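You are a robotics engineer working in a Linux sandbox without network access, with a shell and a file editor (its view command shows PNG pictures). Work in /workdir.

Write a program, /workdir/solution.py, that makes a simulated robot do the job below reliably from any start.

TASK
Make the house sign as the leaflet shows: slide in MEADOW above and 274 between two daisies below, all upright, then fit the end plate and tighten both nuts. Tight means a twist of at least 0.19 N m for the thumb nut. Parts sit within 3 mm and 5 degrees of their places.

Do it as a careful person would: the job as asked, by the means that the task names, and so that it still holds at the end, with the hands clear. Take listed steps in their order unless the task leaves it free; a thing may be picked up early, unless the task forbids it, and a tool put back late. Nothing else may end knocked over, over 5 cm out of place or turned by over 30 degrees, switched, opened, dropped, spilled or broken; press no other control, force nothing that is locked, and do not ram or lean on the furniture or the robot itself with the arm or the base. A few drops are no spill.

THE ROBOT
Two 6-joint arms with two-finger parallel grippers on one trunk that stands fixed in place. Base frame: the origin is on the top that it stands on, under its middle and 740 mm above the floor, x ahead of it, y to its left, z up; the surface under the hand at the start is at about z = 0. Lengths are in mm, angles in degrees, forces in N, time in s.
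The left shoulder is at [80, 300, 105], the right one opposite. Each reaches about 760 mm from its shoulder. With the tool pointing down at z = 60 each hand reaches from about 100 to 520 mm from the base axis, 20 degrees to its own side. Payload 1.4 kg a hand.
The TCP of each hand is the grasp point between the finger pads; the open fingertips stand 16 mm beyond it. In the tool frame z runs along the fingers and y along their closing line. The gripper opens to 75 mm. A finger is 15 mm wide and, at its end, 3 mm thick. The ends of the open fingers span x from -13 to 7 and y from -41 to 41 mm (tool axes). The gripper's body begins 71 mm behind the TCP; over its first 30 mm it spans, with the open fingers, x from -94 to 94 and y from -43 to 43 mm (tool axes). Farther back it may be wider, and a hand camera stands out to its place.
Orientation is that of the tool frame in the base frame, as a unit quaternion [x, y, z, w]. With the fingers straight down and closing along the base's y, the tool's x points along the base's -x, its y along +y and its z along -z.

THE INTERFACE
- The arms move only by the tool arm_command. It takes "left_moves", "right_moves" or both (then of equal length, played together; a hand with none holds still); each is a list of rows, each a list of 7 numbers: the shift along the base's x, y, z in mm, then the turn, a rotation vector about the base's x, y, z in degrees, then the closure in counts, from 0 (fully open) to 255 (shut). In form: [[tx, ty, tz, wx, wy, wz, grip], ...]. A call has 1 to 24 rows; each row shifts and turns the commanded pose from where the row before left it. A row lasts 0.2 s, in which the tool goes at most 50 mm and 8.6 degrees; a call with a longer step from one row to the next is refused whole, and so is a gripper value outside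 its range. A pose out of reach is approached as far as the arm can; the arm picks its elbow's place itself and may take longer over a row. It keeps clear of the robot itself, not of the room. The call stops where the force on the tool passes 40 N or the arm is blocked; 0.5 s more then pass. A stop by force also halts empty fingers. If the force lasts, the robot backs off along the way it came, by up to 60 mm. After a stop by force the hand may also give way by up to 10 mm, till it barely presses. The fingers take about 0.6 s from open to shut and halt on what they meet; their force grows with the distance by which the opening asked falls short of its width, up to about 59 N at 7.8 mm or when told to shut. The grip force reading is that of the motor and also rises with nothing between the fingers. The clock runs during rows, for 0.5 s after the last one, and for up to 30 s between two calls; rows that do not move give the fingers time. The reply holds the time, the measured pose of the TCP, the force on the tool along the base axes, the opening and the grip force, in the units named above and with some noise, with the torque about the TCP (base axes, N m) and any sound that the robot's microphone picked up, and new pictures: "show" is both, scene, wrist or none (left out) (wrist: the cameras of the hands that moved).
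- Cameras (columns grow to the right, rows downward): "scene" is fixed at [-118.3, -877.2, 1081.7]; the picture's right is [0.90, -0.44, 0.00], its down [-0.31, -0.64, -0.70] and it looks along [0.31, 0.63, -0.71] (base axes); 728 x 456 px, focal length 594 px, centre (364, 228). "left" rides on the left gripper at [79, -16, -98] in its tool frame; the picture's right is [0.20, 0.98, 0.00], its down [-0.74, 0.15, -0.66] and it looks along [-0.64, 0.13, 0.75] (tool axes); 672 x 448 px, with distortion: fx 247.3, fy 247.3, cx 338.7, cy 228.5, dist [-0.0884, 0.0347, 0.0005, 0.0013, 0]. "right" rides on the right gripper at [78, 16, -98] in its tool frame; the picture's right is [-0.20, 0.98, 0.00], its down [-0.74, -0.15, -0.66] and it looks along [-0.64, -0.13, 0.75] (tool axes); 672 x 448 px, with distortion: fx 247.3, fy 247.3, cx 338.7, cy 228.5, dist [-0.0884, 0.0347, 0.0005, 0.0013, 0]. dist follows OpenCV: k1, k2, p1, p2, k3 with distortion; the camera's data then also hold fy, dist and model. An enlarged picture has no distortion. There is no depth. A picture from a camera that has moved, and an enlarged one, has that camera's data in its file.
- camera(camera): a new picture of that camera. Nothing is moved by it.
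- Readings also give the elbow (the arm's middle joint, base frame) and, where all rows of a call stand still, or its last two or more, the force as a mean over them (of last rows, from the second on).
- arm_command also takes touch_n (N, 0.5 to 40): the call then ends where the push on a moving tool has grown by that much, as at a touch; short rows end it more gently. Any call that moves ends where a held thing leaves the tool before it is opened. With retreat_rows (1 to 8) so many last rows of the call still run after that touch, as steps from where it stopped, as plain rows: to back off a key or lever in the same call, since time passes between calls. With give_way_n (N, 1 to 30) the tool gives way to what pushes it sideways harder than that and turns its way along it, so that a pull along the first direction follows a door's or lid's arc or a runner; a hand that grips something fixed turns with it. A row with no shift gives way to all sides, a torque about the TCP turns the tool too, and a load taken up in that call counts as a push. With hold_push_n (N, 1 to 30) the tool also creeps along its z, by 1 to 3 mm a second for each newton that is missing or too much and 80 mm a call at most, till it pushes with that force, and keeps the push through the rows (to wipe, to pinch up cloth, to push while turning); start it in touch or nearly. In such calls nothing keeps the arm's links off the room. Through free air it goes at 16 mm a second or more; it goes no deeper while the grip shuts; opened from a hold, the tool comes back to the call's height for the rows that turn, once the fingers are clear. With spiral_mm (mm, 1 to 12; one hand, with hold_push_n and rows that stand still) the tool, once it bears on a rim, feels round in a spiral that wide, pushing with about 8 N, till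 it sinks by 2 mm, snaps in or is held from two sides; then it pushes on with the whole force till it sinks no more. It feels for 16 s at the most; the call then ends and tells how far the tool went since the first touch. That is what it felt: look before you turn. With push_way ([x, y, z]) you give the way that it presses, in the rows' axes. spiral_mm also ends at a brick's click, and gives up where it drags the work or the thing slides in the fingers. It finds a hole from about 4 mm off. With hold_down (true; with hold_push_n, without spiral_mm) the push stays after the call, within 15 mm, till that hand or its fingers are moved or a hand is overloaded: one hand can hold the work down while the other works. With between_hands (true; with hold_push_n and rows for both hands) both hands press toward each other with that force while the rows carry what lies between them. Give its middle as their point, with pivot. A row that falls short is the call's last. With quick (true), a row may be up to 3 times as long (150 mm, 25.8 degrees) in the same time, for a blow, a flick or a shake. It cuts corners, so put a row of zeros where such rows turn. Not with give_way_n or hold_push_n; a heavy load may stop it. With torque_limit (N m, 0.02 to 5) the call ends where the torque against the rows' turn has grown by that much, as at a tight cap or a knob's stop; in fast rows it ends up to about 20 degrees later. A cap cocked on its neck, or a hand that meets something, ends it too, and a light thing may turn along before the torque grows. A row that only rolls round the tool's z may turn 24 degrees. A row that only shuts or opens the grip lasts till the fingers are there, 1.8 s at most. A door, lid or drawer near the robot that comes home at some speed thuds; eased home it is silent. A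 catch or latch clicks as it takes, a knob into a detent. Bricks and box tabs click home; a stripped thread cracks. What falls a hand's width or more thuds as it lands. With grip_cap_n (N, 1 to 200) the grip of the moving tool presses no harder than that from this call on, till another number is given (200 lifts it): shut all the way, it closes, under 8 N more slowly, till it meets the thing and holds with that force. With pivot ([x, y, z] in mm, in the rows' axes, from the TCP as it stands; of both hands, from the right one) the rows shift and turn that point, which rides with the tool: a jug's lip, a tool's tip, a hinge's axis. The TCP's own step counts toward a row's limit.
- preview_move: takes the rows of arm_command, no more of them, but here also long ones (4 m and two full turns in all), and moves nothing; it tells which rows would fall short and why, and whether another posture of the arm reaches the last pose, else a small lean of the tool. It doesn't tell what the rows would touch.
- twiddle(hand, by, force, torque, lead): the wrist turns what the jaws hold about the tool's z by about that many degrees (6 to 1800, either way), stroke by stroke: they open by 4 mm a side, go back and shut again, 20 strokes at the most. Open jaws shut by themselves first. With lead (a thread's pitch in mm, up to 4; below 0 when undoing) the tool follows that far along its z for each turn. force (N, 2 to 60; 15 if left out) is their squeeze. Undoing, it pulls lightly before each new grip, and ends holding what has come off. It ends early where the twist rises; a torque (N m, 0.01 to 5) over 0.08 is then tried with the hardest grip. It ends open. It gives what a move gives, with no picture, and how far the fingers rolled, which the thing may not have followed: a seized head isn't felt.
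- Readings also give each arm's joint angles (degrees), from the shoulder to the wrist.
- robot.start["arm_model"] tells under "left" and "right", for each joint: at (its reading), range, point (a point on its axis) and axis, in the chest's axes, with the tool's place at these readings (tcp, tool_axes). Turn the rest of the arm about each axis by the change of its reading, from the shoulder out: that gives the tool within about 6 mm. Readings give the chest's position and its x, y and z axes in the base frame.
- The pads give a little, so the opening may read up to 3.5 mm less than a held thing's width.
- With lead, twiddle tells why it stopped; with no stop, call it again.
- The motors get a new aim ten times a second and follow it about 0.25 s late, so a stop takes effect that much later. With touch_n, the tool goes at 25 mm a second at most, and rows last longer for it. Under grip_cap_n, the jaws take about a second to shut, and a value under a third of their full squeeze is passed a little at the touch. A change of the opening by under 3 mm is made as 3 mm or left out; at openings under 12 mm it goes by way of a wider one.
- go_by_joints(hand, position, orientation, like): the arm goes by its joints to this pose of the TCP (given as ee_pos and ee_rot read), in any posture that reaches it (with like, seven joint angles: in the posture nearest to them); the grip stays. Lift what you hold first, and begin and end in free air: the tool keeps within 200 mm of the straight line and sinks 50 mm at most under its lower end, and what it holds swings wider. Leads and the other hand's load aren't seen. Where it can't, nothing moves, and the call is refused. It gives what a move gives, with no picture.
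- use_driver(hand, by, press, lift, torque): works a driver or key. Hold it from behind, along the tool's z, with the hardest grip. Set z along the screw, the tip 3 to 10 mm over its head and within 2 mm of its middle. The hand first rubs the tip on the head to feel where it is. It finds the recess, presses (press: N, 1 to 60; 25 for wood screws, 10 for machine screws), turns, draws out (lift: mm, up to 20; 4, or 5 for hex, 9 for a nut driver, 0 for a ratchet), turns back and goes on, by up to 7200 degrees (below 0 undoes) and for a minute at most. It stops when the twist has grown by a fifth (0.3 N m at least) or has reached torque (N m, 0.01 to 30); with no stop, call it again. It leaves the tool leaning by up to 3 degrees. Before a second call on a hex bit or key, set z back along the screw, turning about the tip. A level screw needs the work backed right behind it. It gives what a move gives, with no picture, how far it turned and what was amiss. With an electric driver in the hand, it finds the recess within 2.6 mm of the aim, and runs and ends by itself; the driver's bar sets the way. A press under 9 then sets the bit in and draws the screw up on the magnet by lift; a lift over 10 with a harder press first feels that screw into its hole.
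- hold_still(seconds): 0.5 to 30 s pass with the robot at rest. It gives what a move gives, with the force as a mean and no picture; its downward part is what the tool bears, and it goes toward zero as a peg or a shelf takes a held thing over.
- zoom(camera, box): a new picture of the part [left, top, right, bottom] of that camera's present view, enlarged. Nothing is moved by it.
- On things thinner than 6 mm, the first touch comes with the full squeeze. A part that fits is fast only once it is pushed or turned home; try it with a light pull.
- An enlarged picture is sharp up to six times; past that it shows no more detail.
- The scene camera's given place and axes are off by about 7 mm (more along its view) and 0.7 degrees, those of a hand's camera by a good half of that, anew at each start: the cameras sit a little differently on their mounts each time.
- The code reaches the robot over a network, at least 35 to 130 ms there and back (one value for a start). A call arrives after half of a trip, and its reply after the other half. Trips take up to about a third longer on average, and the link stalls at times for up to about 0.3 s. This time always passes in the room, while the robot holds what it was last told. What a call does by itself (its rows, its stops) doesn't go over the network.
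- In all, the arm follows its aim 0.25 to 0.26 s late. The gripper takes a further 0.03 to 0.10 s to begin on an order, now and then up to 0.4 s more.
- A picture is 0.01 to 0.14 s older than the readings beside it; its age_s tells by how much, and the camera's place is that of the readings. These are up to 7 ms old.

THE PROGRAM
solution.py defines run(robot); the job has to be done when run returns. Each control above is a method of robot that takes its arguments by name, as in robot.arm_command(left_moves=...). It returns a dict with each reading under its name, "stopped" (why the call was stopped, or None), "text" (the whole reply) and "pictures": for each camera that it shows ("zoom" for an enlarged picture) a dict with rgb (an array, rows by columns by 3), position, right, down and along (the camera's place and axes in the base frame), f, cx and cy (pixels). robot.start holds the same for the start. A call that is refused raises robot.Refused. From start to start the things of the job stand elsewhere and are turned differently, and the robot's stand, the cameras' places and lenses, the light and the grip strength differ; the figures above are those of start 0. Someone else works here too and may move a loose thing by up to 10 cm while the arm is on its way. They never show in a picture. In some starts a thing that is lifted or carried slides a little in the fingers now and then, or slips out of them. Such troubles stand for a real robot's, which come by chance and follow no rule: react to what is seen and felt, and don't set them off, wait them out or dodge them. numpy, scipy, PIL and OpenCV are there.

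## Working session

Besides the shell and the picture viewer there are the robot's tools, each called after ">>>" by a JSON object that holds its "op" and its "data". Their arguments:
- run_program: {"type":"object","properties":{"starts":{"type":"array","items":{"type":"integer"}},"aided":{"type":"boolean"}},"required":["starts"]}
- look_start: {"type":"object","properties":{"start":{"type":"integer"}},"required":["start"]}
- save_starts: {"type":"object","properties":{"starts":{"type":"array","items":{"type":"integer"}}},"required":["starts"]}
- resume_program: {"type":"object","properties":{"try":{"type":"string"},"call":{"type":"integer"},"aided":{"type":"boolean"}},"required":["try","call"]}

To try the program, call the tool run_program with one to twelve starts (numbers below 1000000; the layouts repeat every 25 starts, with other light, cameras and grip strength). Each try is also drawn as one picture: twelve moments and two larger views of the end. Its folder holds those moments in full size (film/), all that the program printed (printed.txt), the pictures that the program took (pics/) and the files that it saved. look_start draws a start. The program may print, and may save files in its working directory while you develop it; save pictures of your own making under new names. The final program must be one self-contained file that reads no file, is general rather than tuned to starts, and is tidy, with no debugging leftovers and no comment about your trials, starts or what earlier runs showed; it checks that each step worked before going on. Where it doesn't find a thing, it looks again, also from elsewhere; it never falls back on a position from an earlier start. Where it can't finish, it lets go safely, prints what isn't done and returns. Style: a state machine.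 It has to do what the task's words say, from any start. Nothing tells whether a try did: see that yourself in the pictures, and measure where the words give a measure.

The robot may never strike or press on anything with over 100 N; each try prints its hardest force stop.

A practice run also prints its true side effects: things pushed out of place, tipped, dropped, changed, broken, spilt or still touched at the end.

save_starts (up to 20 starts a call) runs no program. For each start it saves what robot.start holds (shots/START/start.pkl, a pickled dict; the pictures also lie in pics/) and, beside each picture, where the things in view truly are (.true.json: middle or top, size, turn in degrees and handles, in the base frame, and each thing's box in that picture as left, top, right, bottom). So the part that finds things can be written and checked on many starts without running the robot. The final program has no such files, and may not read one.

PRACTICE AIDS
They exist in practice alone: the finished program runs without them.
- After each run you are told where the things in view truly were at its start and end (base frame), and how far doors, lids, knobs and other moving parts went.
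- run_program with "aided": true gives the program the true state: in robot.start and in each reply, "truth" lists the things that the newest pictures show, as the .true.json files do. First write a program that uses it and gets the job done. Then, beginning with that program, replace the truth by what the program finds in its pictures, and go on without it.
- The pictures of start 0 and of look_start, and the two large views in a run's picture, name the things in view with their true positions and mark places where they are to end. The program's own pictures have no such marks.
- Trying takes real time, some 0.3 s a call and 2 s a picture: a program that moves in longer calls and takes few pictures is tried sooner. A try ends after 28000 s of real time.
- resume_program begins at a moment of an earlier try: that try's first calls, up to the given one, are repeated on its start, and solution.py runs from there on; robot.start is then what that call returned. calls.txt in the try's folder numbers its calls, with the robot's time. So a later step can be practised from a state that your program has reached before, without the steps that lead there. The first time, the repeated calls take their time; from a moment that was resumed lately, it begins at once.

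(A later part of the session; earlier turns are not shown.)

View /workdir/tmp/a.png

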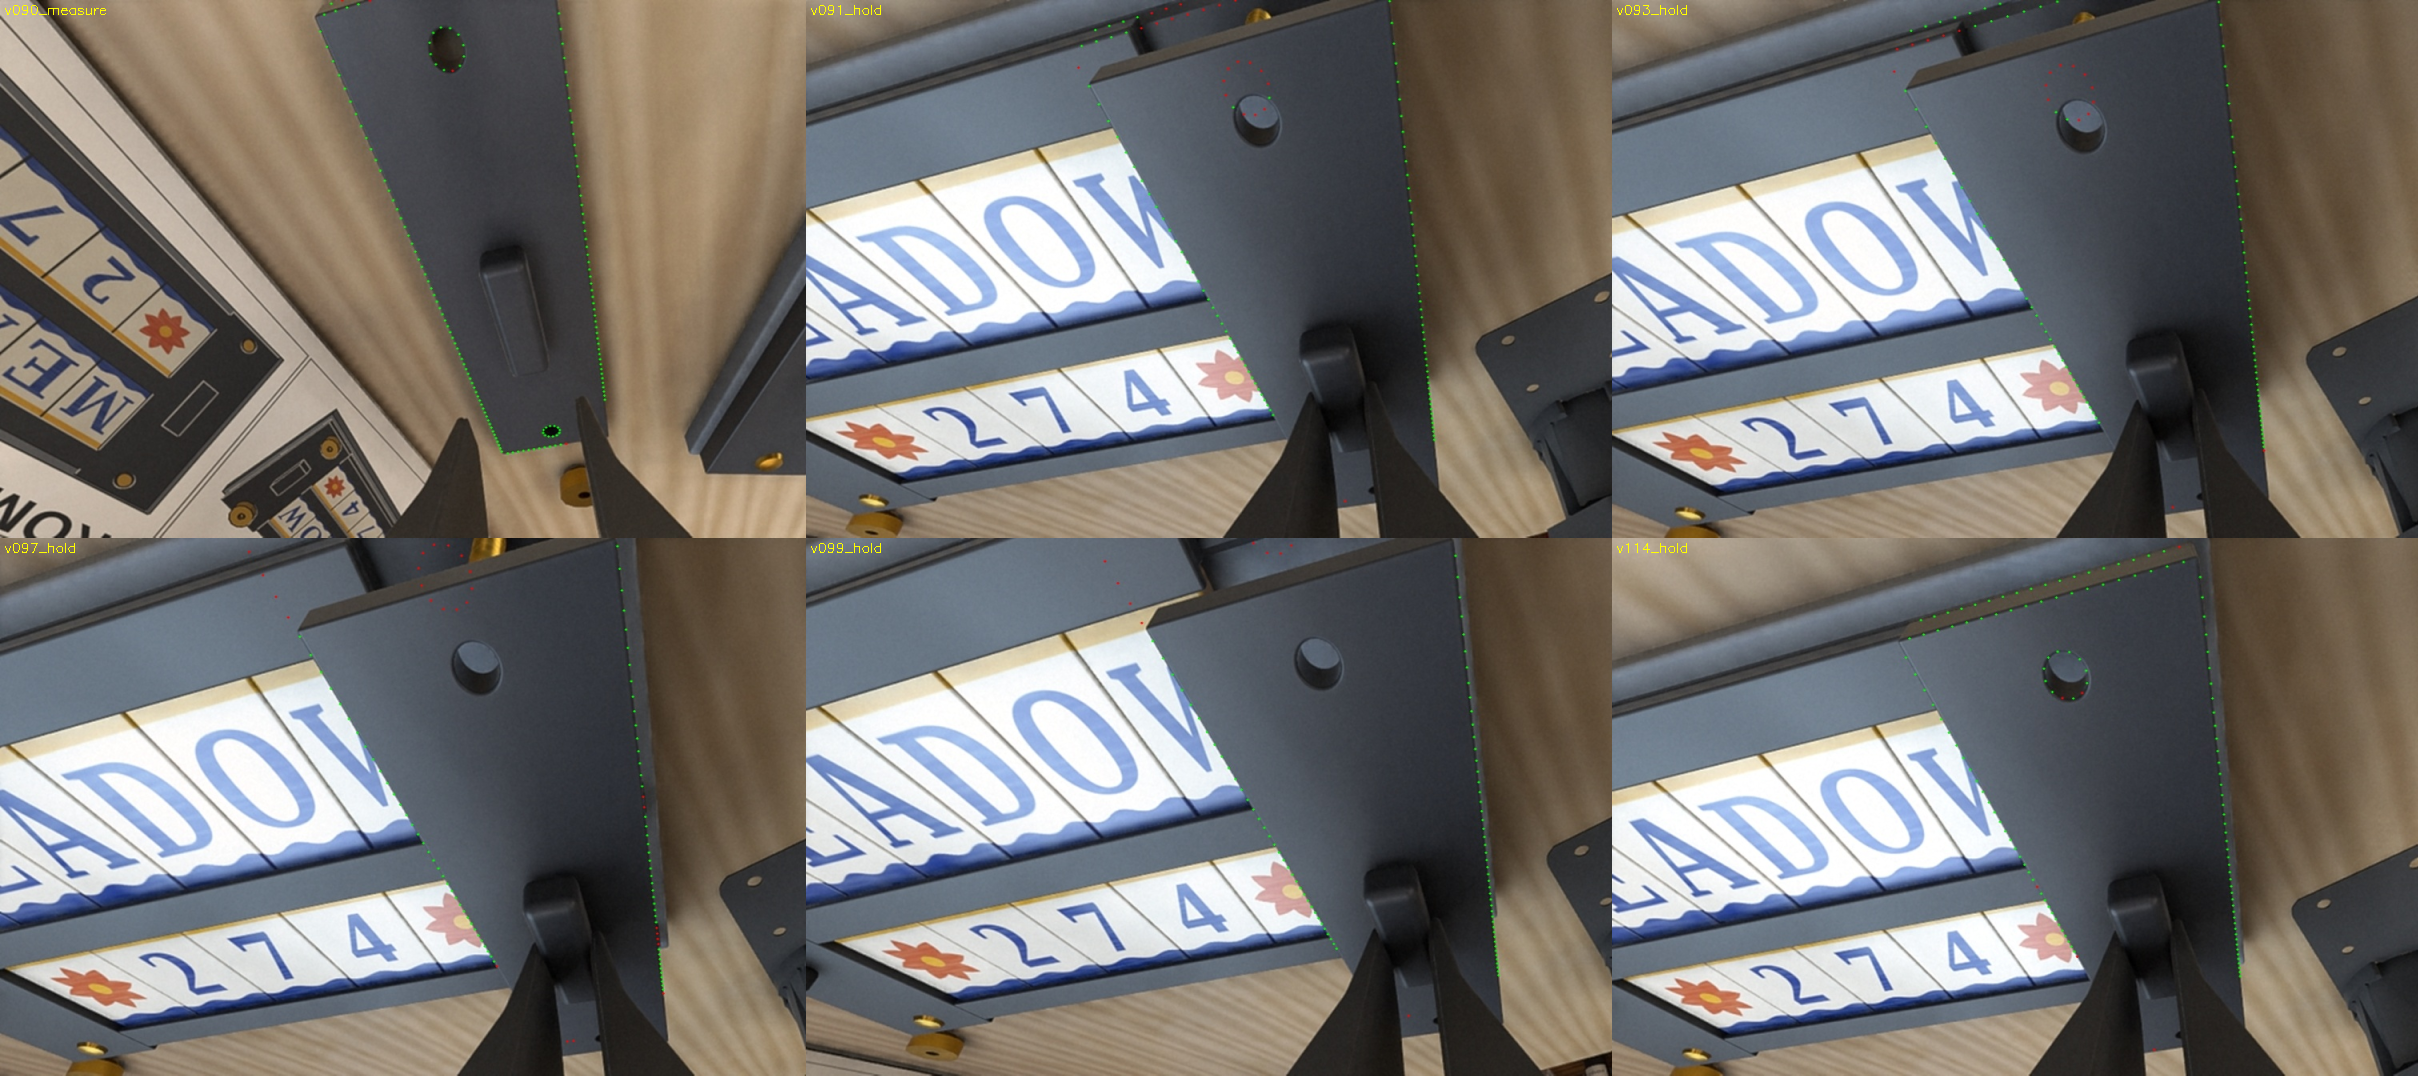

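View /workdir/tmp/b.png

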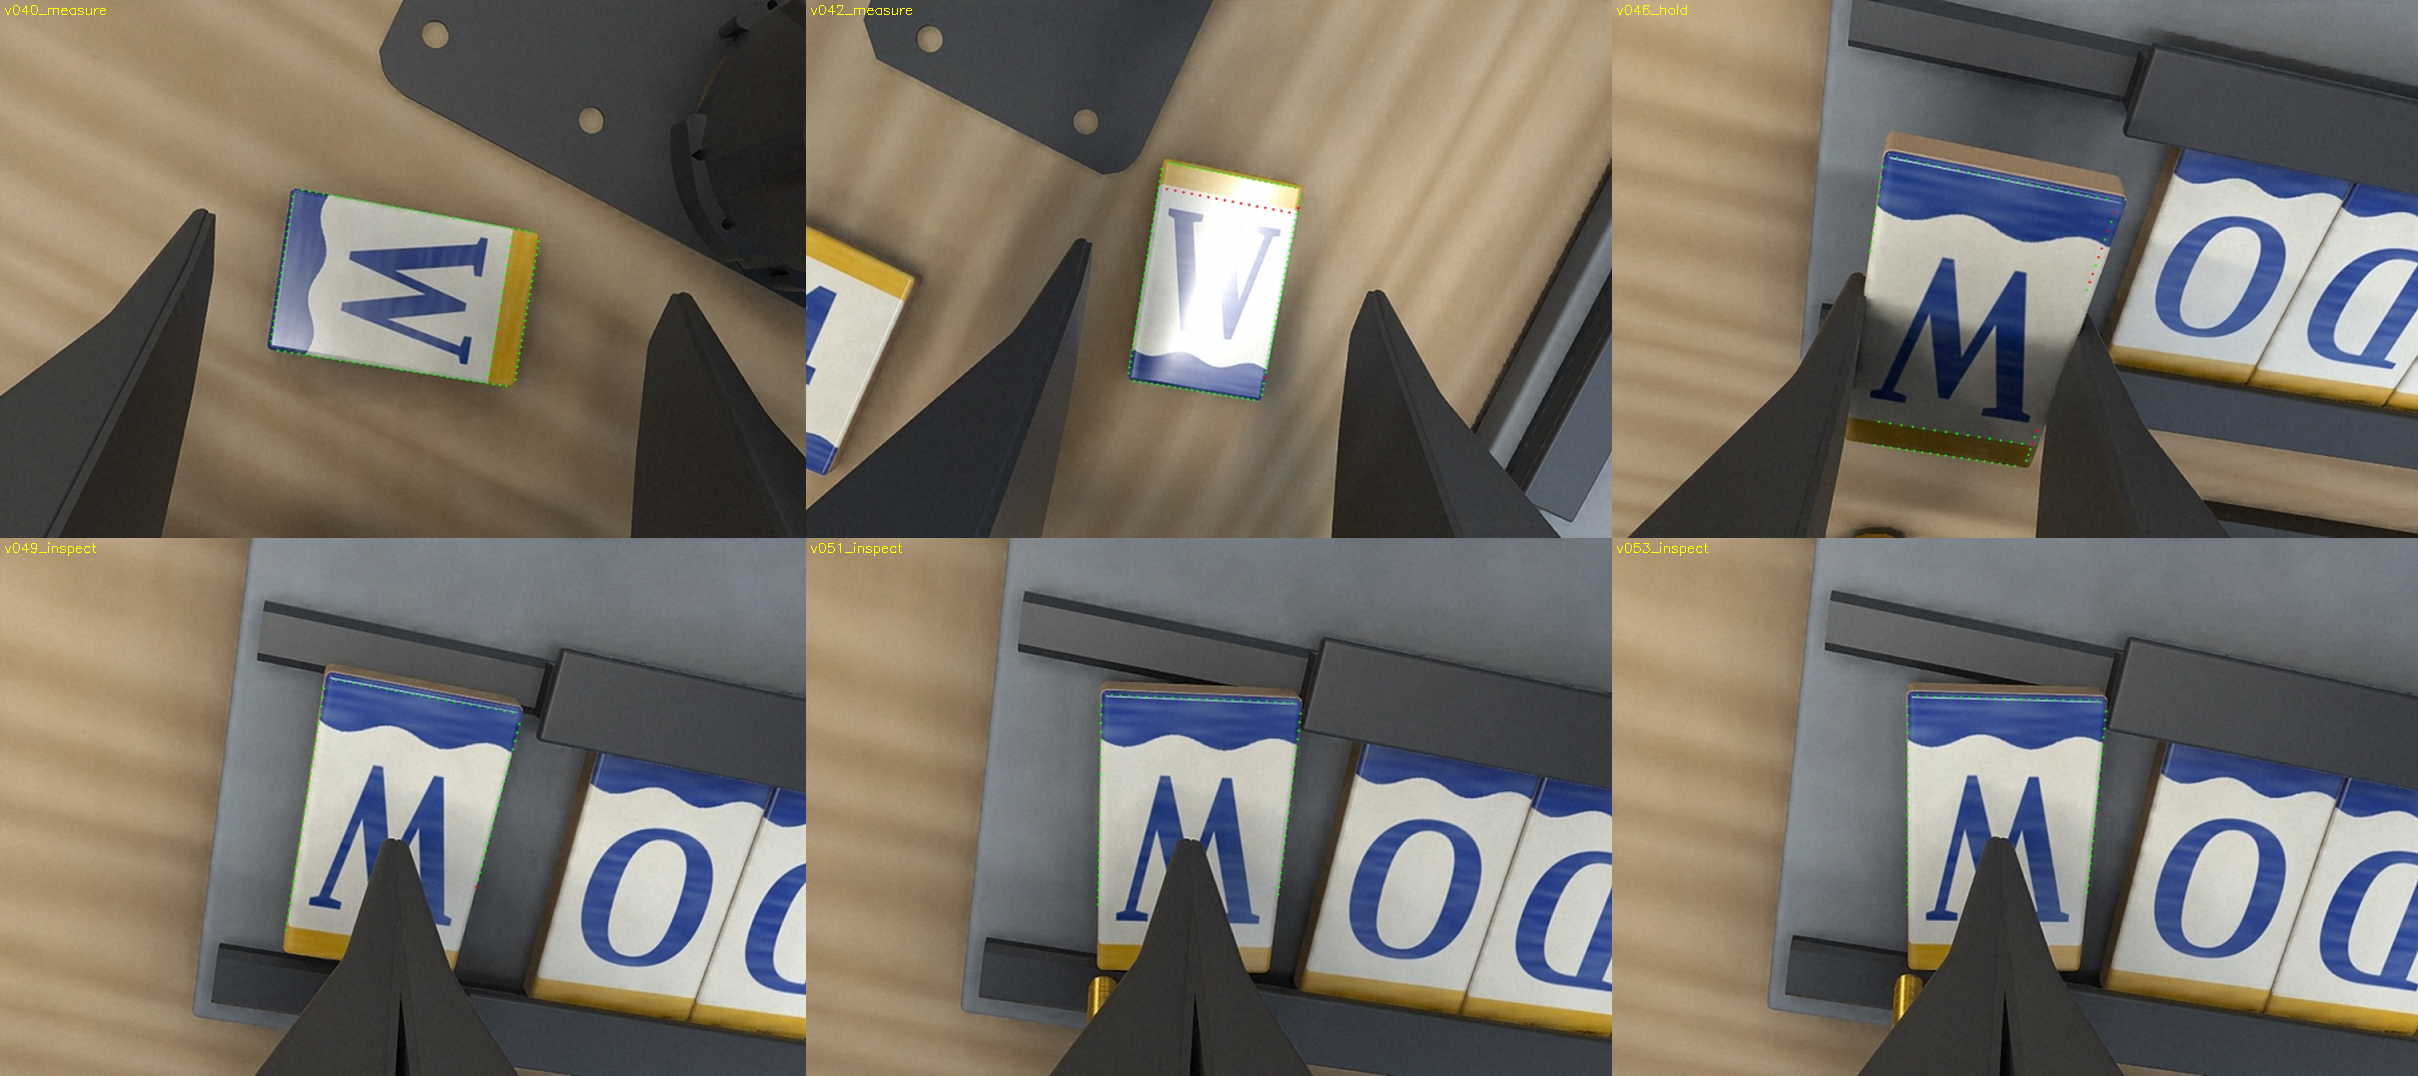

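```bash
cd /workdir; cat src/d_view.py; cat src/c_shapes.py | sed -n 1,164p
```

```text
# ---------------------------------------------------------------- pictures

WARMTH = np.array([0, 1, 0], np.float32)
BRIGHTNESS = np.array([1, 0, 0], np.float32)


class View:
    """One picture with its camera; `free` marks the pixels that are not masked."""

    def __init__(self, picture, eye):
        self.rgb, self.eye = np.asarray(picture["rgb"]), eye
        self.focal = np.array([picture["f"], picture.get("fy", picture["f"])])
        self.centre = np.array([picture["cx"], picture["cy"]]) - 0.5
        self.distortion = np.array(picture.get("dist", [0] * 5), float)
        self.size = np.array(self.rgb.shape[1::-1])
        self.free = np.ones(self.rgb.shape[:2], np.uint8)

    @property
    @functools.lru_cache(maxsize=3)
    def plain(self):
        return np.float32(self.rgb) / np.float32(1.7 * self.rgb.mean())

    @property
    @functools.lru_cache(maxsize=3)
    def colour(self):
        """Log brightness, warmth (red over blue) and greenness."""
        return cv2.transform(np.log(np.float32(self.rgb) + 12), np.array([[2, 2, 2], [6, 0, -6], [-3, 6, -3]]) / 6)

    @functools.lru_cache(maxsize=8)
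    def smoothed(self, level):
        return cv2.GaussianBlur(self.colour, (0, 0), np.exp(level / 2.5))

    @property
    def camera(self):
        return self.eye.camera()

    def scale(self, place):
        """Pixels a mm at a place in the camera's frame."""
        return self.focal[0] / length(place[:3, 3])

    def blurred(self, pixels):
        return self.smoothed(round(2.5 * np.log(max(pixels, 0.4))))

    def pixels(self, points):
        """Pixels of points given in the camera's frame."""
        depth = np.maximum(points[..., 2], 1e-3)
        x, y = points[..., 0] / depth, points[..., 1] / depth
        r = np.minimum(x * x + y * y, 4)
        k1, k2, p1, p2, k3 = self.distortion
        gain = 1 + r * (k1 + r * (k2 + r * k3))
        return np.stack([x * gain + 2 * p1 * x * y + p2 * (r + 2 * x * x),
                         y * gain + p1 * (r + 2 * y * y) + 2 * p2 * x * y], -1) * self.focal + self.centre

    @staticmethod
    def sample(image, uv, method=cv2.INTER_LINEAR, border=cv2.BORDER_REPLICATE):
        places = np.clip(uv, -10, 4000).astype(np.float32).reshape(uv.shape[0], -1, 2)
        return cv2.remap(image, places, None, method, borderMode=border).reshape(uv.shape[:-1] + image.shape[2:])

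    def shows(self, uv):
        return self.sample(self.free, uv, cv2.INTER_NEAREST, cv2.BORDER_CONSTANT) > 0

    def hide(self, points):
        """Mask the hull of points given in the camera's frame."""
        points = points[points[:, 2] > 5]
        if len(points) > 2:
            hull = cv2.convexHull(np.clip(self.pixels(points), -9000, 9000).astype(np.int32))
            cv2.fillConvexPoly(self.free, hull, 0)

    def without(self, hulls):
        """The same view with some hulls masked, which are given in the base frame."""
        view = copy.copy(self)
        view.free = self.free.copy()
        for points in hulls:
            view.hide(apply(inv(self.camera), points))
        return view

    def plan(self, in_camera, xs, ys):
        """Colours on a grid in the plane z = 0 of a frame (rows along x), and where they are seen."""
        points = in_camera[:3, 3] + xs[:, None, None] * in_camera[:3, 0] + ys[None, :, None] * in_camera[:3, 1]
        uv = self.pixels(points)
        coarse = self.focal[0] * (xs[1] - xs[0]) / max(np.median(length(points)), 50)
        return self.sample(self.blurred(0.4 * coarse), uv), self.shows(uv) & (points[..., 2] > 10)

    def edge_normals(self, in_camera, edges):
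        points = apply(in_camera, edges[:, :3])
        uv = self.pixels(points)
        along, outward = (self.pixels(points + 0.2 * edges[:, k:k + 3] @ in_camera[:3, :3].T) - uv for k in (3, 6))
        normals = along[:, ::-1] * (-1, 1) / (length(along)[:, None] + 1e-9)
        return uv, normals * np.where((outward * normals).sum(1) < 0, -1, 1)[:, None]

    def nearest_edges(self, uv, normals, reach, rising):
        """Offset and strength of the likeliest edge along each normal.

        `rising` names the colour that grows outward; with None any contrast counts."""
        steps = np.arange(-reach - 1.5, reach + 1.6, 0.5)
        across = np.array([-1.5, 0, 1.5])[:, None] * (normals[:, ::-1] * (-1, 1))[:, None, None]
        places = (uv[:, None] + steps[:, None] * normals[:, None])[:, :, None] + across
        profile = self.sample(self.plain if rising is None else self.colour, places).mean(2)
        slope = profile[:, 3:] - profile[:, :-3]
        slope = length(slope) if rising is None else slope @ rising
        seen = self.shows(places[:, :, 1])
        seen, steps = seen[:, 5:] & seen[:, :-5], steps[2:-3] + 0.25
        before, here, after = slope[:, :-2], slope[:, 1:-1], slope[:, 2:]
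        merit = np.sqrt(np.maximum(here, 0)) * np.exp(-(steps / reach) ** 2) * ((here >= after) & (here > before) & seen)
        at = np.arange(len(uv)), merit.argmax(1)
        vertex = 0.25 * (after[at] - before[at]) / np.maximum(2 * here[at] - before[at] - after[at], 1e-6)
        found = merit[at] > 0
        return np.where(found, steps[at[1]] + vertex, 0), np.where(found, here[at], 0)

    def likely_places(self, shape, place, reach):
        """Shifts of a place at which a shape's edges have the most contrast across them, best first."""
        edges = shape.edges(inv(place)[:3, 3])
        edges = edges[self.shows(self.pixels(apply(place, edges[:, :3]))[None])[0]] if len(edges) else edges
        if len(edges) < 15:
            return
        edges, step = edges[::len(edges) // 150 + 1], max(1.5 / self.scale(place), 1.2)
        nudges = grid(*[np.arange(-reach, reach, step)] * 2, range(-4, 5, 2))
        across = self.edge_normals(place, edges)[1] * max(1, 0.6 * step * self.scale(place))
        uv, image = self.pixels(apply(place, edges[:, :3] + nudges[:, None])), cv2.GaussianBlur(self.plain, (0, 0), 1)
        contrast = length(self.sample(image, uv + across) - self.sample(image, uv - across))
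        merit = (np.minimum(contrast, 0.08) * self.shows(uv)).mean(1)
        for _ in range(4):
            best = nudges[merit.argmax()]
            merit[length(nudges - best) < 3] = 0
            yield place @ shift(*best)

    def fit(self, expected, stages, spread, start=None):
        """Pose of a shape in the camera's frame, from its edges.

        Each stage is (edges seen from a point, reach in pixels, rising colour); `spread` tells how far
        the pose may differ from the expected one along and about each of its own axes."""
        T, prior = expected if start is None else start, np.diag(1 / np.square(spread, dtype=float))
        for edges_from, reach, rising in stages:
            edges = edges_from(inv(T)[:3, 3])
            uv, normals = self.edge_normals(T, edges) if len(edges) else (np.zeros((1, 2)) - 9, None)
            seen = self.shows(uv[:, None])[:, 0]
            if seen.sum() < 15:
                return Fit(self.eye, T)
            edges, uv, normals = edges[seen], uv[seen], normals[seen]
            offsets, strength = self.nearest_edges(uv, normals, reach, rising)
            goals = uv + offsets[:, None] * normals
            for scale in np.maximum(reach / np.array([1, 2, 4, 4]), 0.5):
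                points = apply(T, edges[:, :3])
                uv = self.pixels(points)
                errors = ((goals - uv) * normals).sum(1)
                slopes = np.stack([((self.pixels(points + 0.1 * T[:3, k]) - uv) * normals).sum(1) * 10
                                   for k in range(3)], 1)
                J = np.c_[slopes, np.radians(np.cross(edges[:, :3], slopes))]
                weights = np.clip((strength - 0.02) / 0.08, 0, 1) / (2 * scale * (1 + (errors / scale) ** 2)) ** 2
                information = J.T @ (J * weights[:, None])
                pull = J.T @ (weights * errors) - prior @ untwist(inv(expected) @ T)
                T = T @ twist(np.linalg.solve(information + prior, pull))
        good = (np.abs(errors) < 1 + 0.2 * self.focal[0] / T[2, 3]) & (strength > 0.04)
        Fit.latest = edges, errors, good  # dev
        offset = untwist(inv(expected) @ T)
        return Fit(self.eye, T, information, good.mean(), good.sum(), offset @ prior @ offset)


class Fit:
    """A measured pose in a camera's frame, with the share and number of edge samples that bear it out.

    Its merit is that share, less some for the surprise of finding the thing there."""

    def __init__(self, eye, in_camera, information=None, share=0.0, count=0, surprise=0.0):
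        self.eye, self.in_camera, self.information, self.label = eye, in_camera, information, None
        self.share, self.count, self.merit = share, count, share - 0.01 * surprise
        self.detail = Fit.latest if count else None  # dev

    @property
    def pose(self):
        return self.eye.camera() @ self.in_camera

    def named(self, label, sound):
        self.label = label
        return self if sound else None


# ---------------------------------------------------------------- shapes

# In the sign frame's own axes x runs toward its open end and y toward the upper row.
TILE_LENGTH, TILE_THICK, BEVEL, BAND_Y, WAVE_Y = 55.0, 8.0, 0.6, 21.2, -19.5
FLOOR, RAIL_TOP, LIP_TOP, STUD_TOP = 14.4, 17.7, 25.9, 38.0
CHANNEL_END, CHANNEL_Y = 105.2, 33.2
STUD_X, STUD_Y, STUD_RADIUS = 131.0, 67.4, 2.9
PLATE_THICK, NUT_RADIUS, NUT_BOSS, NUT_HEIGHT = 8.0, 12.25, 4.0, 13.0
LIPS, RAILS = ((-7.6, 7.6), (58.6, 74.1), (-74.1, -58.6)), ((-5, 5), (61.4, 74.1), (-74.1, -61.4))
NEAR_SIDE, ANY_SIDE, FAR_SIDE = 1, 0, -1


def segment(a, b, outward, step=4.0):
    """Edge samples as rows of point, tangent and outward direction."""
    a, b = np.array(a, float), np.array(b, float)
    count = max(2, int(length(b - a) / step))
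    points = a + (np.arange(count)[:, None] + 0.5) / count * (b - a)
    return np.c_[points, np.tile(np.r_[(b - a) / length(b - a), outward], (count, 1))]


def rectangle(x0, x1, y0, y1, z, step=4.0):
    """Edge samples that run counterclockwise."""
    sides = (((x1, y0 + 1), (x1, y1 - 1), X), ((x1 - 1, y1), (x0 + 1, y1), Y),
             ((x0, y1 - 1), (x0, y0 + 1), -X), ((x0 + 1, y0), (x1 - 1, y0), -Y))
    return np.vstack([segment((*a, z), (*b, z), outward, step) for a, b, outward in sides])


def circle(x, y, z, radius, count):
    spokes = turn(2, np.arange(count) * 360 / count)
    return np.c_[(x, y, z) + radius * spokes[:, :3, 0], spokes[:, :3, 1], spokes[:, :3, 0]]


def box(x0, x1, y0, y1, z0, z1):
    return [(x0, min(y0, y1), z0), (x1, max(y0, y1), z1)]


def corners(extent):
    return grid(*np.transpose(extent))


def hidden(eye, points, boxes):
    """Which points are hidden from the eye by one of the boxes."""
    ray = (eye - points)[:, None] + 1e-9
    a, b = (boxes[:, 0] + 0.15 - points[:, None]) / ray, (boxes[:, 1] - 0.15 - points[:, None]) / ray
    enter, leave = np.minimum(a, b).max(2), np.maximum(a, b).min(2)
    return ((leave > np.maximum(enter, 0)) & (enter < 1)).any(1)


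class Shape:
    """Solid boxes, and groups of edges: (samples, the side on which they show, radius of their rounding)."""

    def __init__(self, boxes, groups, vertices=None):
        self.boxes, self.groups = np.array(boxes, float), groups
        self.vertices = corners(self.boxes[0]) if vertices is None else vertices
        self.half = self.boxes[:, 1, :2].max(0)
        self.samples = np.vstack([group[0] for group in groups])
        self.sides, self.radii = np.repeat([group[1:] for group in groups], [len(group[0]) for group in groups], 0).T

    def edges(self, eye):
        """Edge samples that can be seen from a point of the shape's frame."""
        found, rounded = self.samples.copy(), self.radii > 0
        sight = (eye - found[:, :3]) / length(eye - found[:, :3])[:, None]
        shown = self.sides * (sight * found[:, 6:]).sum(1) >= 0.06 * np.abs(self.sides)
        grazed = np.cross(found[rounded, 3:6], sight[rounded])
        found[rounded, 6:] = grazed / length(grazed)[:, None]
        found[:, :3] += self.radii[:, None] * found[:, 6:]
        found = found[shown]
        return found if len(self.boxes) == 1 else found[~hidden(eye, found[:, :3], self.boxes)]

    def hull(self, margin=0.0):
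        """Corners of the main body, widened in plan."""
        return self.vertices * (*(1 + margin / self.half), 1)

    def outline(self, eye):
        """The visible edges that have the bare table beyond them."""
        found = self.edges(eye)
        beyond = found[:, :3] + found[:, 6:]
        ground = eye + (beyond - eye) * (eye[2] / (eye[2] - beyond[:, 2]))[:, None]
        return found[~hidden(eye, ground, self.boxes)]


def tile_shape(width):
    x, y = width / 2, TILE_LENGTH / 2
    face = rectangle(-x, x, -y, y, TILE_THICK - BEVEL, 1.5)
    band = segment((1 - x, BAND_Y, TILE_THICK), (x - 1, BAND_Y, TILE_THICK), Y, 2)
    return Shape([box(-x, x, -y, y, 0, TILE_THICK)], [(face, ANY_SIDE, 0), (band, ANY_SIDE, 0)])


def plate_shape():
    return Shape([box(-25, 25, -78, 78, 0, PLATE_THICK), box(-7, 7, -22, 22, 0, 20)],
                 [(rectangle(-25, 25, -78, 78, PLATE_THICK, 2.5), ANY_SIDE, 0),
                  (rectangle(-25, 25, -78, 78, 0, 2.5), NEAR_SIDE, 0),
                  *((circle(0, y, PLATE_THICK, 3.75, 12), ANY_SIDE, 0) for y in (-STUD_Y, STUD_Y))])


def nut_shape():
    r = NUT_RADIUS
    return Shape([box(-r, r, -r, r, 0, NUT_HEIGHT)],
                 [(circle(0, 0, NUT_HEIGHT, r, 60), ANY_SIDE, 0), (circle(0, 0, NUT_BOSS, r, 40), NEAR_SIDE, 0),
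                  (circle(0, 0, NUT_HEIGHT, 3.3, 20), ANY_SIDE, 0)],
                 np.vstack([circle(0, 0, z, radius, 12)[:, :3] for z, radius in ((0, 8), (NUT_BOSS, r), (NUT_HEIGHT, r))]))


def stud_shape(x, y, foot):
    """A stud from the height `foot` up to its chamfer."""
    low, high = (x, y, foot + 2), (x, y, STUD_TOP - 2)
    flanks = np.vstack([segment(low, high, X, 0.8), segment(high, low, X, 0.8)])
    return Shape([box(x - 1.7, x + 1.7, y - 1.7, y + 1.7, 0, STUD_TOP - 1.5)],
                 [(flanks, ANY_SIDE, STUD_RADIUS), (circle(x, y, STUD_TOP - 1.2, STUD_RADIUS, 24), FAR_SIDE, 0)])


def frame_shape(closed):
    """The slab with its fixed plate, lips and studs, and with either the low rails or the end plate."""
    boxes = [box(-158.5, 158.5, -78.5, 78.5, 1.5, FLOOR - 1.2), box(-156, -106, -78, 78, 0, LIP_TOP),
             box(-138, -124, -22, 22, 0, 38)]
    groups = [(rectangle(-156, 156, -76, 76, FLOOR - 4), FAR_SIDE, 4), (rectangle(-156, 156, -76, 76, 4, 5), NEAR_SIDE, 4),
              (rectangle(-156, -106, -78, 78, LIP_TOP), ANY_SIDE, 0)]
    for side, lip, rail in zip((0, 1, -1), LIPS, RAILS):
        top = rectangle(-106, CHANNEL_END, *lip, LIP_TOP, 3)
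        outermost, end = top[:, 7] * side > 0, top[:, 6] > 0
        boxes += [box(-106, CHANNEL_END, *lip, 0, LIP_TOP), box(CHANNEL_END, 156, *rail, 0, RAIL_TOP - 1)]
        groups += [(top[~outermost & ~(end & closed)], ANY_SIDE, 0), (top[outermost], FAR_SIDE, 0)]
        if not closed:
            groups += [(rectangle(CHANNEL_END, 156.1, *rail, z, 2.5), shown, 0)
                       for z, shown in ((FLOOR, NEAR_SIDE), (RAIL_TOP - 0.9, FAR_SIDE))]
        if side:
            stud = stud_shape(STUD_X, side * STUD_Y, RAIL_TOP + closed * PLATE_THICK + 2)
            boxes += [*stud.boxes, box(-138, -124, side * 60, side * 75, 0, 31)]
            groups += stud.groups
    if closed:
        plate, place = plate_shape(), np.r_[STUD_X, 0, RAIL_TOP, [0] * 6]
        boxes += list(plate.boxes + place[:3])
        groups += [(plate.groups[0][0] + place, FAR_SIDE, 0)]
    return Shape(boxes, groups)


def finger_hull(side, gap):
    """Corners of one finger in the tool frame."""
    sections = ((TIP, -3, 6.5, 3), (0, -13, 7, 5.5), (-20, -28, 7, 12), (-40, -42, 8, 20), (-60, -60, 10, 27))
    return np.array([(x, side * (gap / 2 + y), z) for z, back, front, thick in sections
                     for x in (back, front) for y in (0, thick)], float)


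# Painted strokes on each tile: a width, then the points of a line.
GLYPHS = {
    "M": ((1.5, -11, 15.5, -10, -13.5), (3.5, -8, 15, -1.5, -9.5), (1.5, -1.5, -9.5, 7, 16), (4.5, 8.5, 14, 8.5, -12)),
    "E": ((5.5, -6, 14, -6, -11), (2, -11, 14.5, 8, 14.5, 8.5, 10), (2.5, -5, 1.5, 5, 1.5), (2, -11, -12, 9, -12, 10, -7)),
    "A": ((2, -9, -11, -11.5, -13, -1, 16), (5.5, 0.5, 13.5, 8.5, -11.5), (2, -6, -2, 5, -3)),
    "D": ((5.5, -7, 13, -7, -10.5), (2, -11, 14.5, 1, 14.5), (4, 3, 14, 8, 10, 9.5, 0.5, 8, -7, 4, -11), (1.5, -11, -12, 1, -12)),
    "O": ((5, -7.5, 11, -9.5, 7, -9.5, -4, -7.5, -8), (5, 6.5, 12, 9.5, 6, 9.5, -2, 7.5, -8),
          (2, -7, 13, -1, 14.5, 3, 14.5, 7, 13), (2, -7, -10, -1, -12.7, 1, -12.7, 7, -10)),
    "W": ((4.5, -10.5, 15, -5, -9.5), (1.8, -5.5, -12, 1.5, 12), (3.5, 1.5, 11, 5.5, -9), (1.8, 5.5, -12.5, 12, 16)),
    "2": ((2, -6.5, 10, -5, 14.5, 2, 14.5), (4.5, 2, 14, 5.3, 10, 4, 3.5, -6.5, -11), (4.5, -6, -11, 6.5, -11)),
    "7": ((4.5, -6, 13, 6, 14), (3.2, 6.5, 12, -3, -12)),
    "4": ((5.5, 4, 13, 4, -11), (2, 4, 16, -8.5, -5), (4, -8, -5.5, 7, -5.5)),
    "5": ((4, -5, 13.5, 6, 13.5), (2, -6, 14.5, -6, 3), (4.3, -2, 3.3, 3, 2.5, 5.5, -2, 5.5, -7, 3.5, -10.5), (2, 3, -12, -7, -11.5)),
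    "daisy": ((25, 0, 1.7, 0, 1.7),),
}
WIDTHS = {label: 35.0 if label in "MEADOW" else 42.0 for label in GLYPHS}
SHAPES = {"frame": frame_shape(False), "closed frame": frame_shape(True), "plate": plate_shape(), "nut": nut_shape(),
          "stud": stud_shape(0, 0, RAIL_TOP + PLATE_THICK + 1),
          **{label: tile_shape(width) for label, width in WIDTHS.items()}}
```

```bash
cd /workdir; cat src/b_arm.py; cat dev/tail.py; cat dev/harness.py; ls runs/029_start11 | head -20; sed -n 170,185p runs/029_start11/tap.txt | cut -c1-260
```

```text
# ---------------------------------------------------------------- arms

# Joints: azimuth, shoulder, elbow, wrist pitch, wrist yaw, roll.
JOINT_AXES = (2, 1, 1, 1, 0, 2)
JOINT_OFFSETS = ((20, 0, 0), (0, 0, 264), (-60, 0, 245), (0, 0, 74.1), (0, 0, 0))
TCP_OFFSET = np.array([44, 0, 166.2])
JOINT_LOW = np.array([-125, -80, 26, -86, -80, -116.0])
JOINT_HIGH = np.array([125, 112, 172, 86.5, 80, 116.0])
JOINT_MIDDLE = np.array([0, 25, 80, 70, 0, 0.0])
LINK_MASSES = ((1, (0, 0, 132), 1.4), (2, (-55, 0, 125), 1.0), (3, (0, 0, 50), 0.45),
               (4, (0, 0, 10), 0.4), (5, (10, 0, 70), 0.8))
FRICTION = np.array([0.17, 0.35, 0.42, 0.27, 0.2, 0.2])
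OPEN, TIP = 75.0, 16.0


class Arm:
    """One arm: its kinematics, what is learnt about its errors, and its moves.

    Joint vectors q are always as the motors read them. `error` holds, for each joint, a zero
    offset, a gain and a flex under gravity, and then small twists of the tool and of the foot.
    """

    ERROR_MEAN = np.r_[[0] * 6, [0] * 6, 0, 0, 0, 1.0, 0.3, 0.3, [0] * 6, 0, 0, 0, 0, -0.7, 0]
    ERROR_SPREAD = np.r_[0.6, 1.2, 1.5, 2.5, 2, 2.5, 0.4, 1.2, 1, 1.5, 1.5, 0.3, 0.01, 0.3, 0.5, 1, 1, 0.5,
                         1.2, 1.2, 1.2, 0.3, 0.3, 0.3, 12, 3, 2, 0.3, 0.5, 0.01]

    def __init__(self, robot, name):
        self.robot, self.name = robot, name
        model = robot.start["arm_model"][name]
        self.side = 1 if name == "left" else -1
        self.axis_sign = np.sign(model["axis"][0][2])
        self.base = np.round(np.add(robot.start["chest position"], [*model["point"][0][:2], 0]))
        self.error = self.ERROR_MEAN.copy()
        self.mount = nominal_mount(self.side)
        self.drag = np.c_[np.zeros(6), FRICTION, np.zeros((6, 2))]
        self.drag_cov = np.tile(np.diag([0.35, 0.09, 0.08, 0.02]) ** 2, (6, 1, 1))
        self.closure = 0
        self.read(robot.start)
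        self.command, self.in_step = self.chain(self.q)[-1], False

    # -- kinematics

    def chain(self, q):
        """Poses of the six links and of the TCP."""
        links = [shift(*self.base) @ turn(2, q[..., 0])]
        for j, offset in enumerate(JOINT_OFFSETS, 1):
            links.append(links[-1] @ shift(*offset) @ turn(JOINT_AXES[j], q[..., j]))
        return links + [links[-1] @ shift(*TCP_OFFSET)]

    def angles(self, T):
        """Joint angles of the ideal arm for TCP poses; NaN where they are out of reach."""
        wrist = T[..., :3, 3] - T[..., :3, :3] @ TCP_OFFSET - self.base
        azimuth = np.degrees(np.arctan2(wrist[..., 1], wrist[..., 0]))
        local = turn(2, -azimuth) @ T
        yaw = -np.degrees(np.arcsin(np.clip(local[..., 1, 2], -1, 1)))
        pitch = np.arctan2(local[..., 0, 2], local[..., 2, 2])
        out = length(wrist[..., :2]) - JOINT_OFFSETS[0][0] - JOINT_OFFSETS[3][2] * np.sin(pitch)
        up = wrist[..., 2] - JOINT_OFFSETS[3][2] * np.cos(pitch)
        upper, fore = length(np.array(JOINT_OFFSETS[1:3]))
        cosine = (out ** 2 + up ** 2 - upper ** 2 - fore ** 2) / (2 * upper * fore)
        bend = np.arccos(np.where(np.abs(cosine) <= 1, cosine, np.nan))
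        shoulder = np.degrees(np.arctan2(out, up) - np.arctan2(fore * np.sin(bend), upper + fore * cosine))
        elbow = np.degrees(bend + np.arctan2(-JOINT_OFFSETS[2][0], JOINT_OFFSETS[2][2]))
        pitch = np.degrees(pitch)
        roll = yaw_of(turn(0, -yaw) @ turn(1, -pitch) @ local)
        return np.stack([azimuth, shoulder, elbow, wrap(pitch - shoulder - elbow), yaw, roll], -1)

    def gravity(self, q):
        """Torque of gravity on each joint, N m."""
        links, torque = self.chain(q), np.zeros(np.shape(q))
        for link, centre, mass in LINK_MASSES:
            point = links[link][..., :3, :3] @ centre + links[link][..., :3, 3]
            for j in range(1, link + 1):
                axis, lever = links[j][..., :3, JOINT_AXES[j]], point - links[j][..., :3, 3]
                torque[..., j] += (axis[..., 1] * lever[..., 0] - axis[..., 0] * lever[..., 1]) * mass * 9.81e-3
        return torque

    def error_terms(self, q):
        return np.stack([np.ones(np.shape(q)), np.radians(q - JOINT_MIDDLE), self.gravity(q)], -2)

    def deviation(self, q):
        return (self.error_terms(q) * self.error[:18].reshape(3, 6)).sum(-2)

    def footing(self):
        return shift(*self.base) @ twist(self.error[24:]) @ shift(*-self.base)

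    def links(self, q):
        """True poses of the six links and of the TCP."""
        footing = self.footing()
        return [footing @ link for link in self.chain(q + self.deviation(q))]

    def tool(self, q=None):
        """True pose of the TCP."""
        q = self.q if q is None else q
        return self.footing() @ self.chain(q + self.deviation(q))[-1] @ twist(self.error[18:24])

    def solve(self, T):
        """Joint readings at which the TCP truly has the pose T; NaN beyond the joints' limits."""
        ideal = self.angles(inv(self.footing()) @ T @ inv(twist(self.error[18:24])))
        q = ideal - self.deviation(ideal - self.deviation(ideal))
        return np.where(((q >= JOINT_LOW) & (q <= JOINT_HIGH)).all(-1, keepdims=True), q, np.nan)

    # -- readings

    def read(self, reply):
        """Take the joint angles from a reply, refined by the finer reading of the TCP's place."""
        r, s = reply[self.name + "_joint angles"], self.axis_sign
        q = np.array([s * r[0], r[1], r[3], r[4], s * (r[5] - 90), s * r[6]])
        places = self.chain(q + np.r_[np.zeros((1, 6)), 0.01 * np.eye(6)])[-1][:, :3, 3]
        J = (places[1:] - places[0]).T / 0.01
        self.q = q + J.T @ np.linalg.solve(J @ J.T + 3 * np.eye(3), reply[self.name + "_ee_pos"] - places[0])
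        self.gap = reply[self.name + "_finger_gap"]
        self.reply = reply

    # -- joint friction: how far the command has to lead a joint

    def drag_terms(self, q, heading):
        torque = self.gravity(q)
        return np.stack([np.ones(np.shape(q)), heading, torque, heading * np.abs(torque)], -1)

    def lead(self, q, heading):
        return (self.drag_terms(q, heading) * self.drag).sum(-1)

    def learn_drag(self, before, heading):
        """Kalman update from a free move that began at `before` and ended along `heading`."""
        travel = self.q - before
        terms, lag = self.drag_terms(self.q, heading), self.angles(self.command) - self.q
        self.drag_cov[:, 0, 0] += 0.025 ** 2 + (0.0012 * length(travel)) ** 2
        self.drag_cov[:, 1, 1] += 0.008 ** 2
        for j in np.flatnonzero(np.abs(heading) == 1):
            surprise = lag[j] - terms[j] @ self.drag[j]
            if travel[j] * heading[j] > 0.04 or surprise * heading[j] > 0:
                spread = self.drag_cov[j] @ terms[j]
                gain = spread / (terms[j] @ spread + 0.14 ** 2)
                self.drag[j] += gain * np.clip(surprise, -0.6, 0.6)
                self.drag_cov[j] -= np.outer(gain, spread)

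    # -- moves

    def rows(self, aims, quick):
        """Rows that lead the commanded pose through joint aims, and the pose each one ends in."""
        rows, ends, T = [], [], self.command
        for a, b in zip([self.angles(T), *aims], aims):
            step = untwist(inv(self.chain(a)[-1]) @ self.chain(b)[-1])
            count = int(max(length(step[:3]) / 46, length(step[3:]) / 8.1) / (3 if quick else 1)) + 1
            for goal in self.chain(np.linspace(a, b, count + 1)[1:])[-1]:
                move = np.round(goal[:3, 3] - T[:3, 3], 1)
                spin = np.round(Rotation.from_matrix(goal[:3, :3] @ T[:3, :3].T).as_rotvec(degrees=True), 1)
                T = pose(Rotation.from_rotvec(spin, degrees=True).as_matrix() @ T[:3, :3], T[:3, 3] + move)
                rows.append([*move.tolist(), *spin.tolist(), self.closure])
                ends.append(T)
        return rows, ends

    def call(self, rows, **options):
        self.read(self.robot.arm_command(**{self.name + "_moves": rows}, **options))
        why = self.reply["stopped"] or ("a move fell short" if "short" in self.reply["text"] else None)
        if why:
            self.lose_step()
            raise (Resisted if "torque grew" in why else Blocked)(f"the {self.name} arm stopped: {why}")

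    def lose_step(self):
        """The commanded pose is no longer known exactly."""
        self.command, self.in_step = self.chain(self.q + self.lead(self.q, np.zeros(6)))[-1], False

    def regain_step(self):
        """In free air, set the commanded pose anew where it is; close to its body the robot may refuse that."""
        if self.in_step:
            return
        position = np.round(self.command[:3, 3], 1)
        orientation = np.round(Rotation.from_matrix(self.command[:3, :3]).as_quat(), 4)
        with contextlib.suppress(self.robot.Refused):
            self.read(self.robot.go_by_joints(hand=self.name, position=position.tolist(), orientation=orientation.tolist()))
            self.command, self.in_step = pose(Rotation.from_quat(orientation).as_matrix(), position), True

    def follow(self, path, free=True, **options):
        """Move through joint readings, leading each joint by its friction."""
        before = self.q
        steps = np.diff([before, *path], axis=0)
        headings = np.clip(steps * len(path) / 0.15, -1, 1)
        aims = np.clip(path + self.lead(path, headings), JOINT_LOW - 1, JOINT_HIGH + 1)
        rows, ends = self.rows(aims, options.get("quick"))
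        for first in range(0, len(rows), 24):
            self.call(rows[first:first + 24], **options)
            self.command = ends[first:first + 24][-1]
        if free and self.in_step:
            self.learn_drag(before, headings[-1] * (np.abs(headings[len(path) // 2:].mean(0)) == 1))

    def sweep(self, postures):
        """Joint-space path through postures, slowing toward its end."""
        path = [self.q]
        for goal in postures:
            trial = self.chain(np.linspace(path[-1], goal, 21))[-1]
            turns = Rotation.from_matrix(np.swapaxes(trial[:-1, :3, :3], 1, 2) @ trial[1:, :3, :3]).magnitude()
            pace = max(length(np.diff(trial[:, :3, 3], axis=0)).max() / 40, np.degrees(turns.max()) / 7.3)
            path += list(np.linspace(path[-1], goal, int(20 * pace) + 2)[1:])
        return np.array(path[1:-1] + [path[-1] + share * (path[-2] - path[-1]) for share in (0.4, 0.12, 0)])

    def straight(self, goal, pace=12.0):
        """Joint readings along a straight line of the TCP, at most `pace` mm a row."""
        start = self.tool()
        way = untwist(inv(start) @ goal)
        count = max(int(max(length(way[:3]) / pace, length(way[3:]) / 5)) + 1, 3)
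        path = self.solve(np.array([start @ twist(way * share) for share in np.arange(1, count + 1) / count]))
        if np.isnan(path[-1]).any():
            raise Blocked(f"a pose is beyond the {self.name} arm's reach")
        return path[~np.isnan(path[:, 0])]

    def miss(self, goal):
        """How far the TCP is from a pose: shift along the base's axes and angle."""
        T = self.tool()
        return T[:3, 3] - goal[:3, 3], length(untwist(inv(goal) @ T)[3:])

    def settle(self, goal, within=0.7, tries=5):
        """Go straight to a pose in free air, correcting until the readings agree."""
        for _ in range(tries):
            offset, angle = self.miss(goal)
            if length(offset) < within and angle < 0.5 * within:
                break
            self.follow(self.straight(goal))

    def want_gap(self, gap):
        """The fingers go to this opening with the next rows."""
        self.closure = int(round(np.clip(255 * (1 - gap / OPEN), 0, 255)))

    def set_gap(self, gap, **options):
        self.want_gap(gap)
        self.call([[0, 0, 0, 0, 0, 0, self.closure]], **options)


def nominal_mount(side):
    """Pose of a hand camera (x right, y down, z along the view) in its tool frame."""
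    return shift(78.7, -16.4 * side, -97.8) @ turn(2, 90 - 11.7 * side) @ turn(0, -41.03)


def upright(yaw, lean=0.0):
    """Tool pointing down, its camera toward -x at yaw 0, the fingers leaning away from the camera."""
    return turn(2, yaw) @ turn(1, 180 - np.asarray(lean))
import sys,os,time; sys.path.insert(0,'/workdir/dev')
from harness import Tap
_log=[None,None,0]
def note(*words):
    out=[]
    for i,w in enumerate(words):
        if isinstance(w,View):
            im=cv2.resize(w.rgb[:,:,::-1],None,fx=1.5,fy=1.5,interpolation=cv2.INTER_CUBIC)
            for f in words[i+1]:
                if f and f.detail:
                    for p,g in zip(w.pixels(apply(f.in_camera,f.detail[0][:,:3])),f.detail[2]): cv2.circle(im,tuple(int(x) for x in ((p+.5)*1.5-.5)*8),7,(0,255,0) if g else (0,0,255),-1,cv2.LINE_AA,3)
            _log[2]+=1; name=f'v{_log[2]:03d}_{words[0]}.jpg'; os.makedirs('dbg',exist_ok=True); cv2.imwrite('dbg/'+name,im); out.append(name[:4])
        elif isinstance(w,list) and all(isinstance(f,Fit) or f is None for f in w): out+=[f'{f.share:.2f}/{f.count}' if f else 'None' for f in w]
        elif isinstance(w,(float,np.floating)): out.append(f'{w:.2f}')
        else: out.append(str(w))
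    if words[0]=='--': out.append(f'#{_log[1].count} {time.time()-_t0:.0f}s')
    print(*out,file=_log[0],flush=True)
_t0=time.time()
import pickle,json
class _P(pickle.Pickler):
    def persistent_id(s,o): return 'robot' if o is _log[1] else ('cls',o.__name__) if isinstance(o,type) and globals().get(o.__name__) is o and o.__module__==Job.__module__ else None
class _U(pickle.Unpickler):
    def persistent_load(s,p): return _log[1] if p=='robot' else globals()[p[1]]
_advance=Job.advance
def _save(self):
    for a in self.world.arms: a.reply={k:v for k,v in a.reply.items() if k!='pictures'}
    with open(f'state_{_log[1].count}.pkl','wb') as f: _P(f).dump(self)
def advance(self):
    r=_advance(self)
    if len(self.steps)<=3 or DEV.get('all'): _save(self)
    return r
Job.advance=advance
_survey=Job.survey
def survey(self):
    r=_survey(self); _save(self); note('rss',resource.getrusage(resource.RUSAGE_SELF).ru_maxrss//1024)
    return None if DEV.get('survey') else r
import resource
_dm=World.draw_map
def draw_map(self,views,labels):
    _dm(self,views,labels)
    if len(labels)>1 and type(_log[1]).__name__=='Tap':
        out=dict(views=[dict(pic=dict(rgb=v.rgb,f=v.focal[0],fy=v.focal[1],cx=v.centre[0]+.5,cy=v.centre[1]+.5,dist=v.distortion),free=np.packbits(v.free),camera=v.camera,scene=v.eye is self.scene) for v in views],
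                 marks=[(k.label,k.pose) for k in self.marks],counts=[len(k.sightings) for k in self.marks],errors=[a.error for a in self.arms],mounts=[a.mount for a in self.arms],start=dict(_log[1].start))
        pickle.dump(out,open('/workdir/tmp/room/'+os.path.basename(os.getcwd())+'.pkl','wb'))
World.draw_map=draw_map
Job.survey=survey
DEV=json.load(open('/workdir/dev/cfg.json'))
def run(robot):
    np.set_printoptions(precision=1,suppress=True,linewidth=160); cv2.setNumThreads(1)
    _log[0]=open('log.txt','w'); _log[1]=robot=robot if type(robot).__name__=='Replay' else Tap(robot)
    if DEV.get('state'):
        job=_U(open('/workdir/runs/'+DEV['state'],'rb')).load(); robot.count=int(DEV['state'].split('_')[-1][:-4])
        experiment(job) if "experiment" in globals() else job.run(job.choose)
    else:
        job=Job(robot); job.run(job.survey)
"""development only: logs all calls and replies"""
import pickle, time, traceback, numpy as np
class Tap:
    def __init__(s, robot):
        s._r=robot; s.start=robot.start; s.Refused=robot.Refused; s.f=open('tap.pkl','wb'); s.count=0
        pickle.dump(dict(robot.start),s.f); s.txt=open('tap.txt','w'); s.truth=robot.start.get('truth')
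    def __getattr__(s,name):
        def call(**kw):
            t=time.time()
            try: r=getattr(s._r,name)(**kw)
            except s._r.Refused as e:
                pickle.dump((name,kw,('refused',str(e))),s.f); s.txt.write(f'{s.count} {name} REFUSED {e}\n'); s.count+=1; raise
            s.count+=1; pickle.dump((name,kw,dict(r)),s.f); s.f.flush()
            if r.get('truth'): s.truth=r['truth']
            k={a:(b if 'moves' not in a else len(b)) for a,b in kw.items()}
            extra=[l for l in r['text'].split('\n') if not l.startswith(('left_','right_','chest','time_s'))]
            s.txt.write(f"{s.count} {name} {k} t={r.get('time_s')} real={time.time()-t:.1f} stop={r.get('stopped')} {' | '.join(extra)[:400]}\n"); s.txt.flush()
            return r
        return call
def load(run):
    f=open(f'/workdir/runs/{run}/tap.pkl','rb'); start=pickle.load(f); calls=[]
    while True:
        try: calls.append(pickle.load(f))
        except (EOFError,pickle.UnpicklingError): return start,calls
class Refused(Exception): pass
class Replay:
    """feeds the logged replies back in order"""
    Refused=Refused
    def __init__(s,run): s.start,s.calls=load(run); s.count=0; s.truth=s.start.get('truth')
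    def __getattr__(s,name):
        def call(**kw):
            if s.count>=len(s.calls): raise SystemExit('end of log')
            n,k,r=s.calls[s.count]; s.count+=1
            if n!=name: raise SystemExit(f'diverged at {s.count}: {name} vs {n}')
            if isinstance(r,tuple): raise Refused(r[1])
            if r.get('truth'): s.truth=r['truth']
            return r
        return call
calls.txt
dbg
film
film.png
log.txt
pics
printed.txt
solution.py
state_71.pkl
tap.pkl
tap.txt
170 arm_command {'left_moves': 3} t=275.1 real=0.9 stop=None left joints allow a turn about the tool's z of: [140.0, -100.0]
171 arm_command {'left_moves': 5} t=276.7 real=0.8 stop=None left joints allow a turn about the tool's z of: [140.0, -100.0]
172 arm_command {'left_moves': 3} t=278.2 real=0.7 stop=None left joints allow a turn about the tool's z of: [130.0, -110.0]
173 zoom {'camera': 'left', 'box': [29, 0, 574, 363]} t=None real=0.5 stop=None 1.17 times; it has an f, cx and cy of its own
174 zoom {'camera': 'left', 'box': [247, 85, 466, 231]} t=None real=0.6 stop=None 2.94 times; it has an f, cx and cy of its own
175 arm_command {'left_moves': 8} t=282.1 real=1.6 stop=None left joints allow a turn about the tool's z of: [120.0, -110.0]
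176 arm_command {'left_moves': 1} t=283.4 real=0.7 stop=None left joints allow a turn about the tool's z of: [70.0, -50.0]
177 zoom {'camera': 'left', 'box': [226, 118, 444, 263]} t=None real=0.5 stop=None 2.98 times; it has an f, cx and cy of its own
178 arm_command {'left_moves': 4} t=285.1 real=0.7 stop=None left joints allow a turn about the tool's z of: [0.0, -90.0]
179 arm_command {'left_moves': 3} t=286.3 real=0.8 stop=None left joints allow a turn about the tool's z of: [0.0, -100.0]
180 arm_command {'left_moves': 5} t=287.9 real=1.4 stop=None left joints allow a turn about the tool's z of: [0.0, -100.0]
181 arm_command {'left_moves': 1} t=289.4 real=0.9 stop=None left joints allow a turn about the tool's z of: [0.0, -90.0]
182 arm_command {'left_moves': 5} t=291.0 real=0.9 stop=None left joints allow a turn about the tool's z of: [70.0, -50.0]
183 arm_command {'left_moves': 5} t=295.5 real=2.1 stop=None left joints allow a turn about the tool's z of: [140.0, -110.0]
184 zoom {'camera': 'left', 'box': [203, 65, 474, 246]} t=None real=0.5 stop=None 2.35 times; it has an f, cx and cy of its own
185 arm_command {'left_moves': 4} t=297.2 real=0.8 stop=None left joints allow a turn about the tool's z of: [10.0, -110.0]
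```

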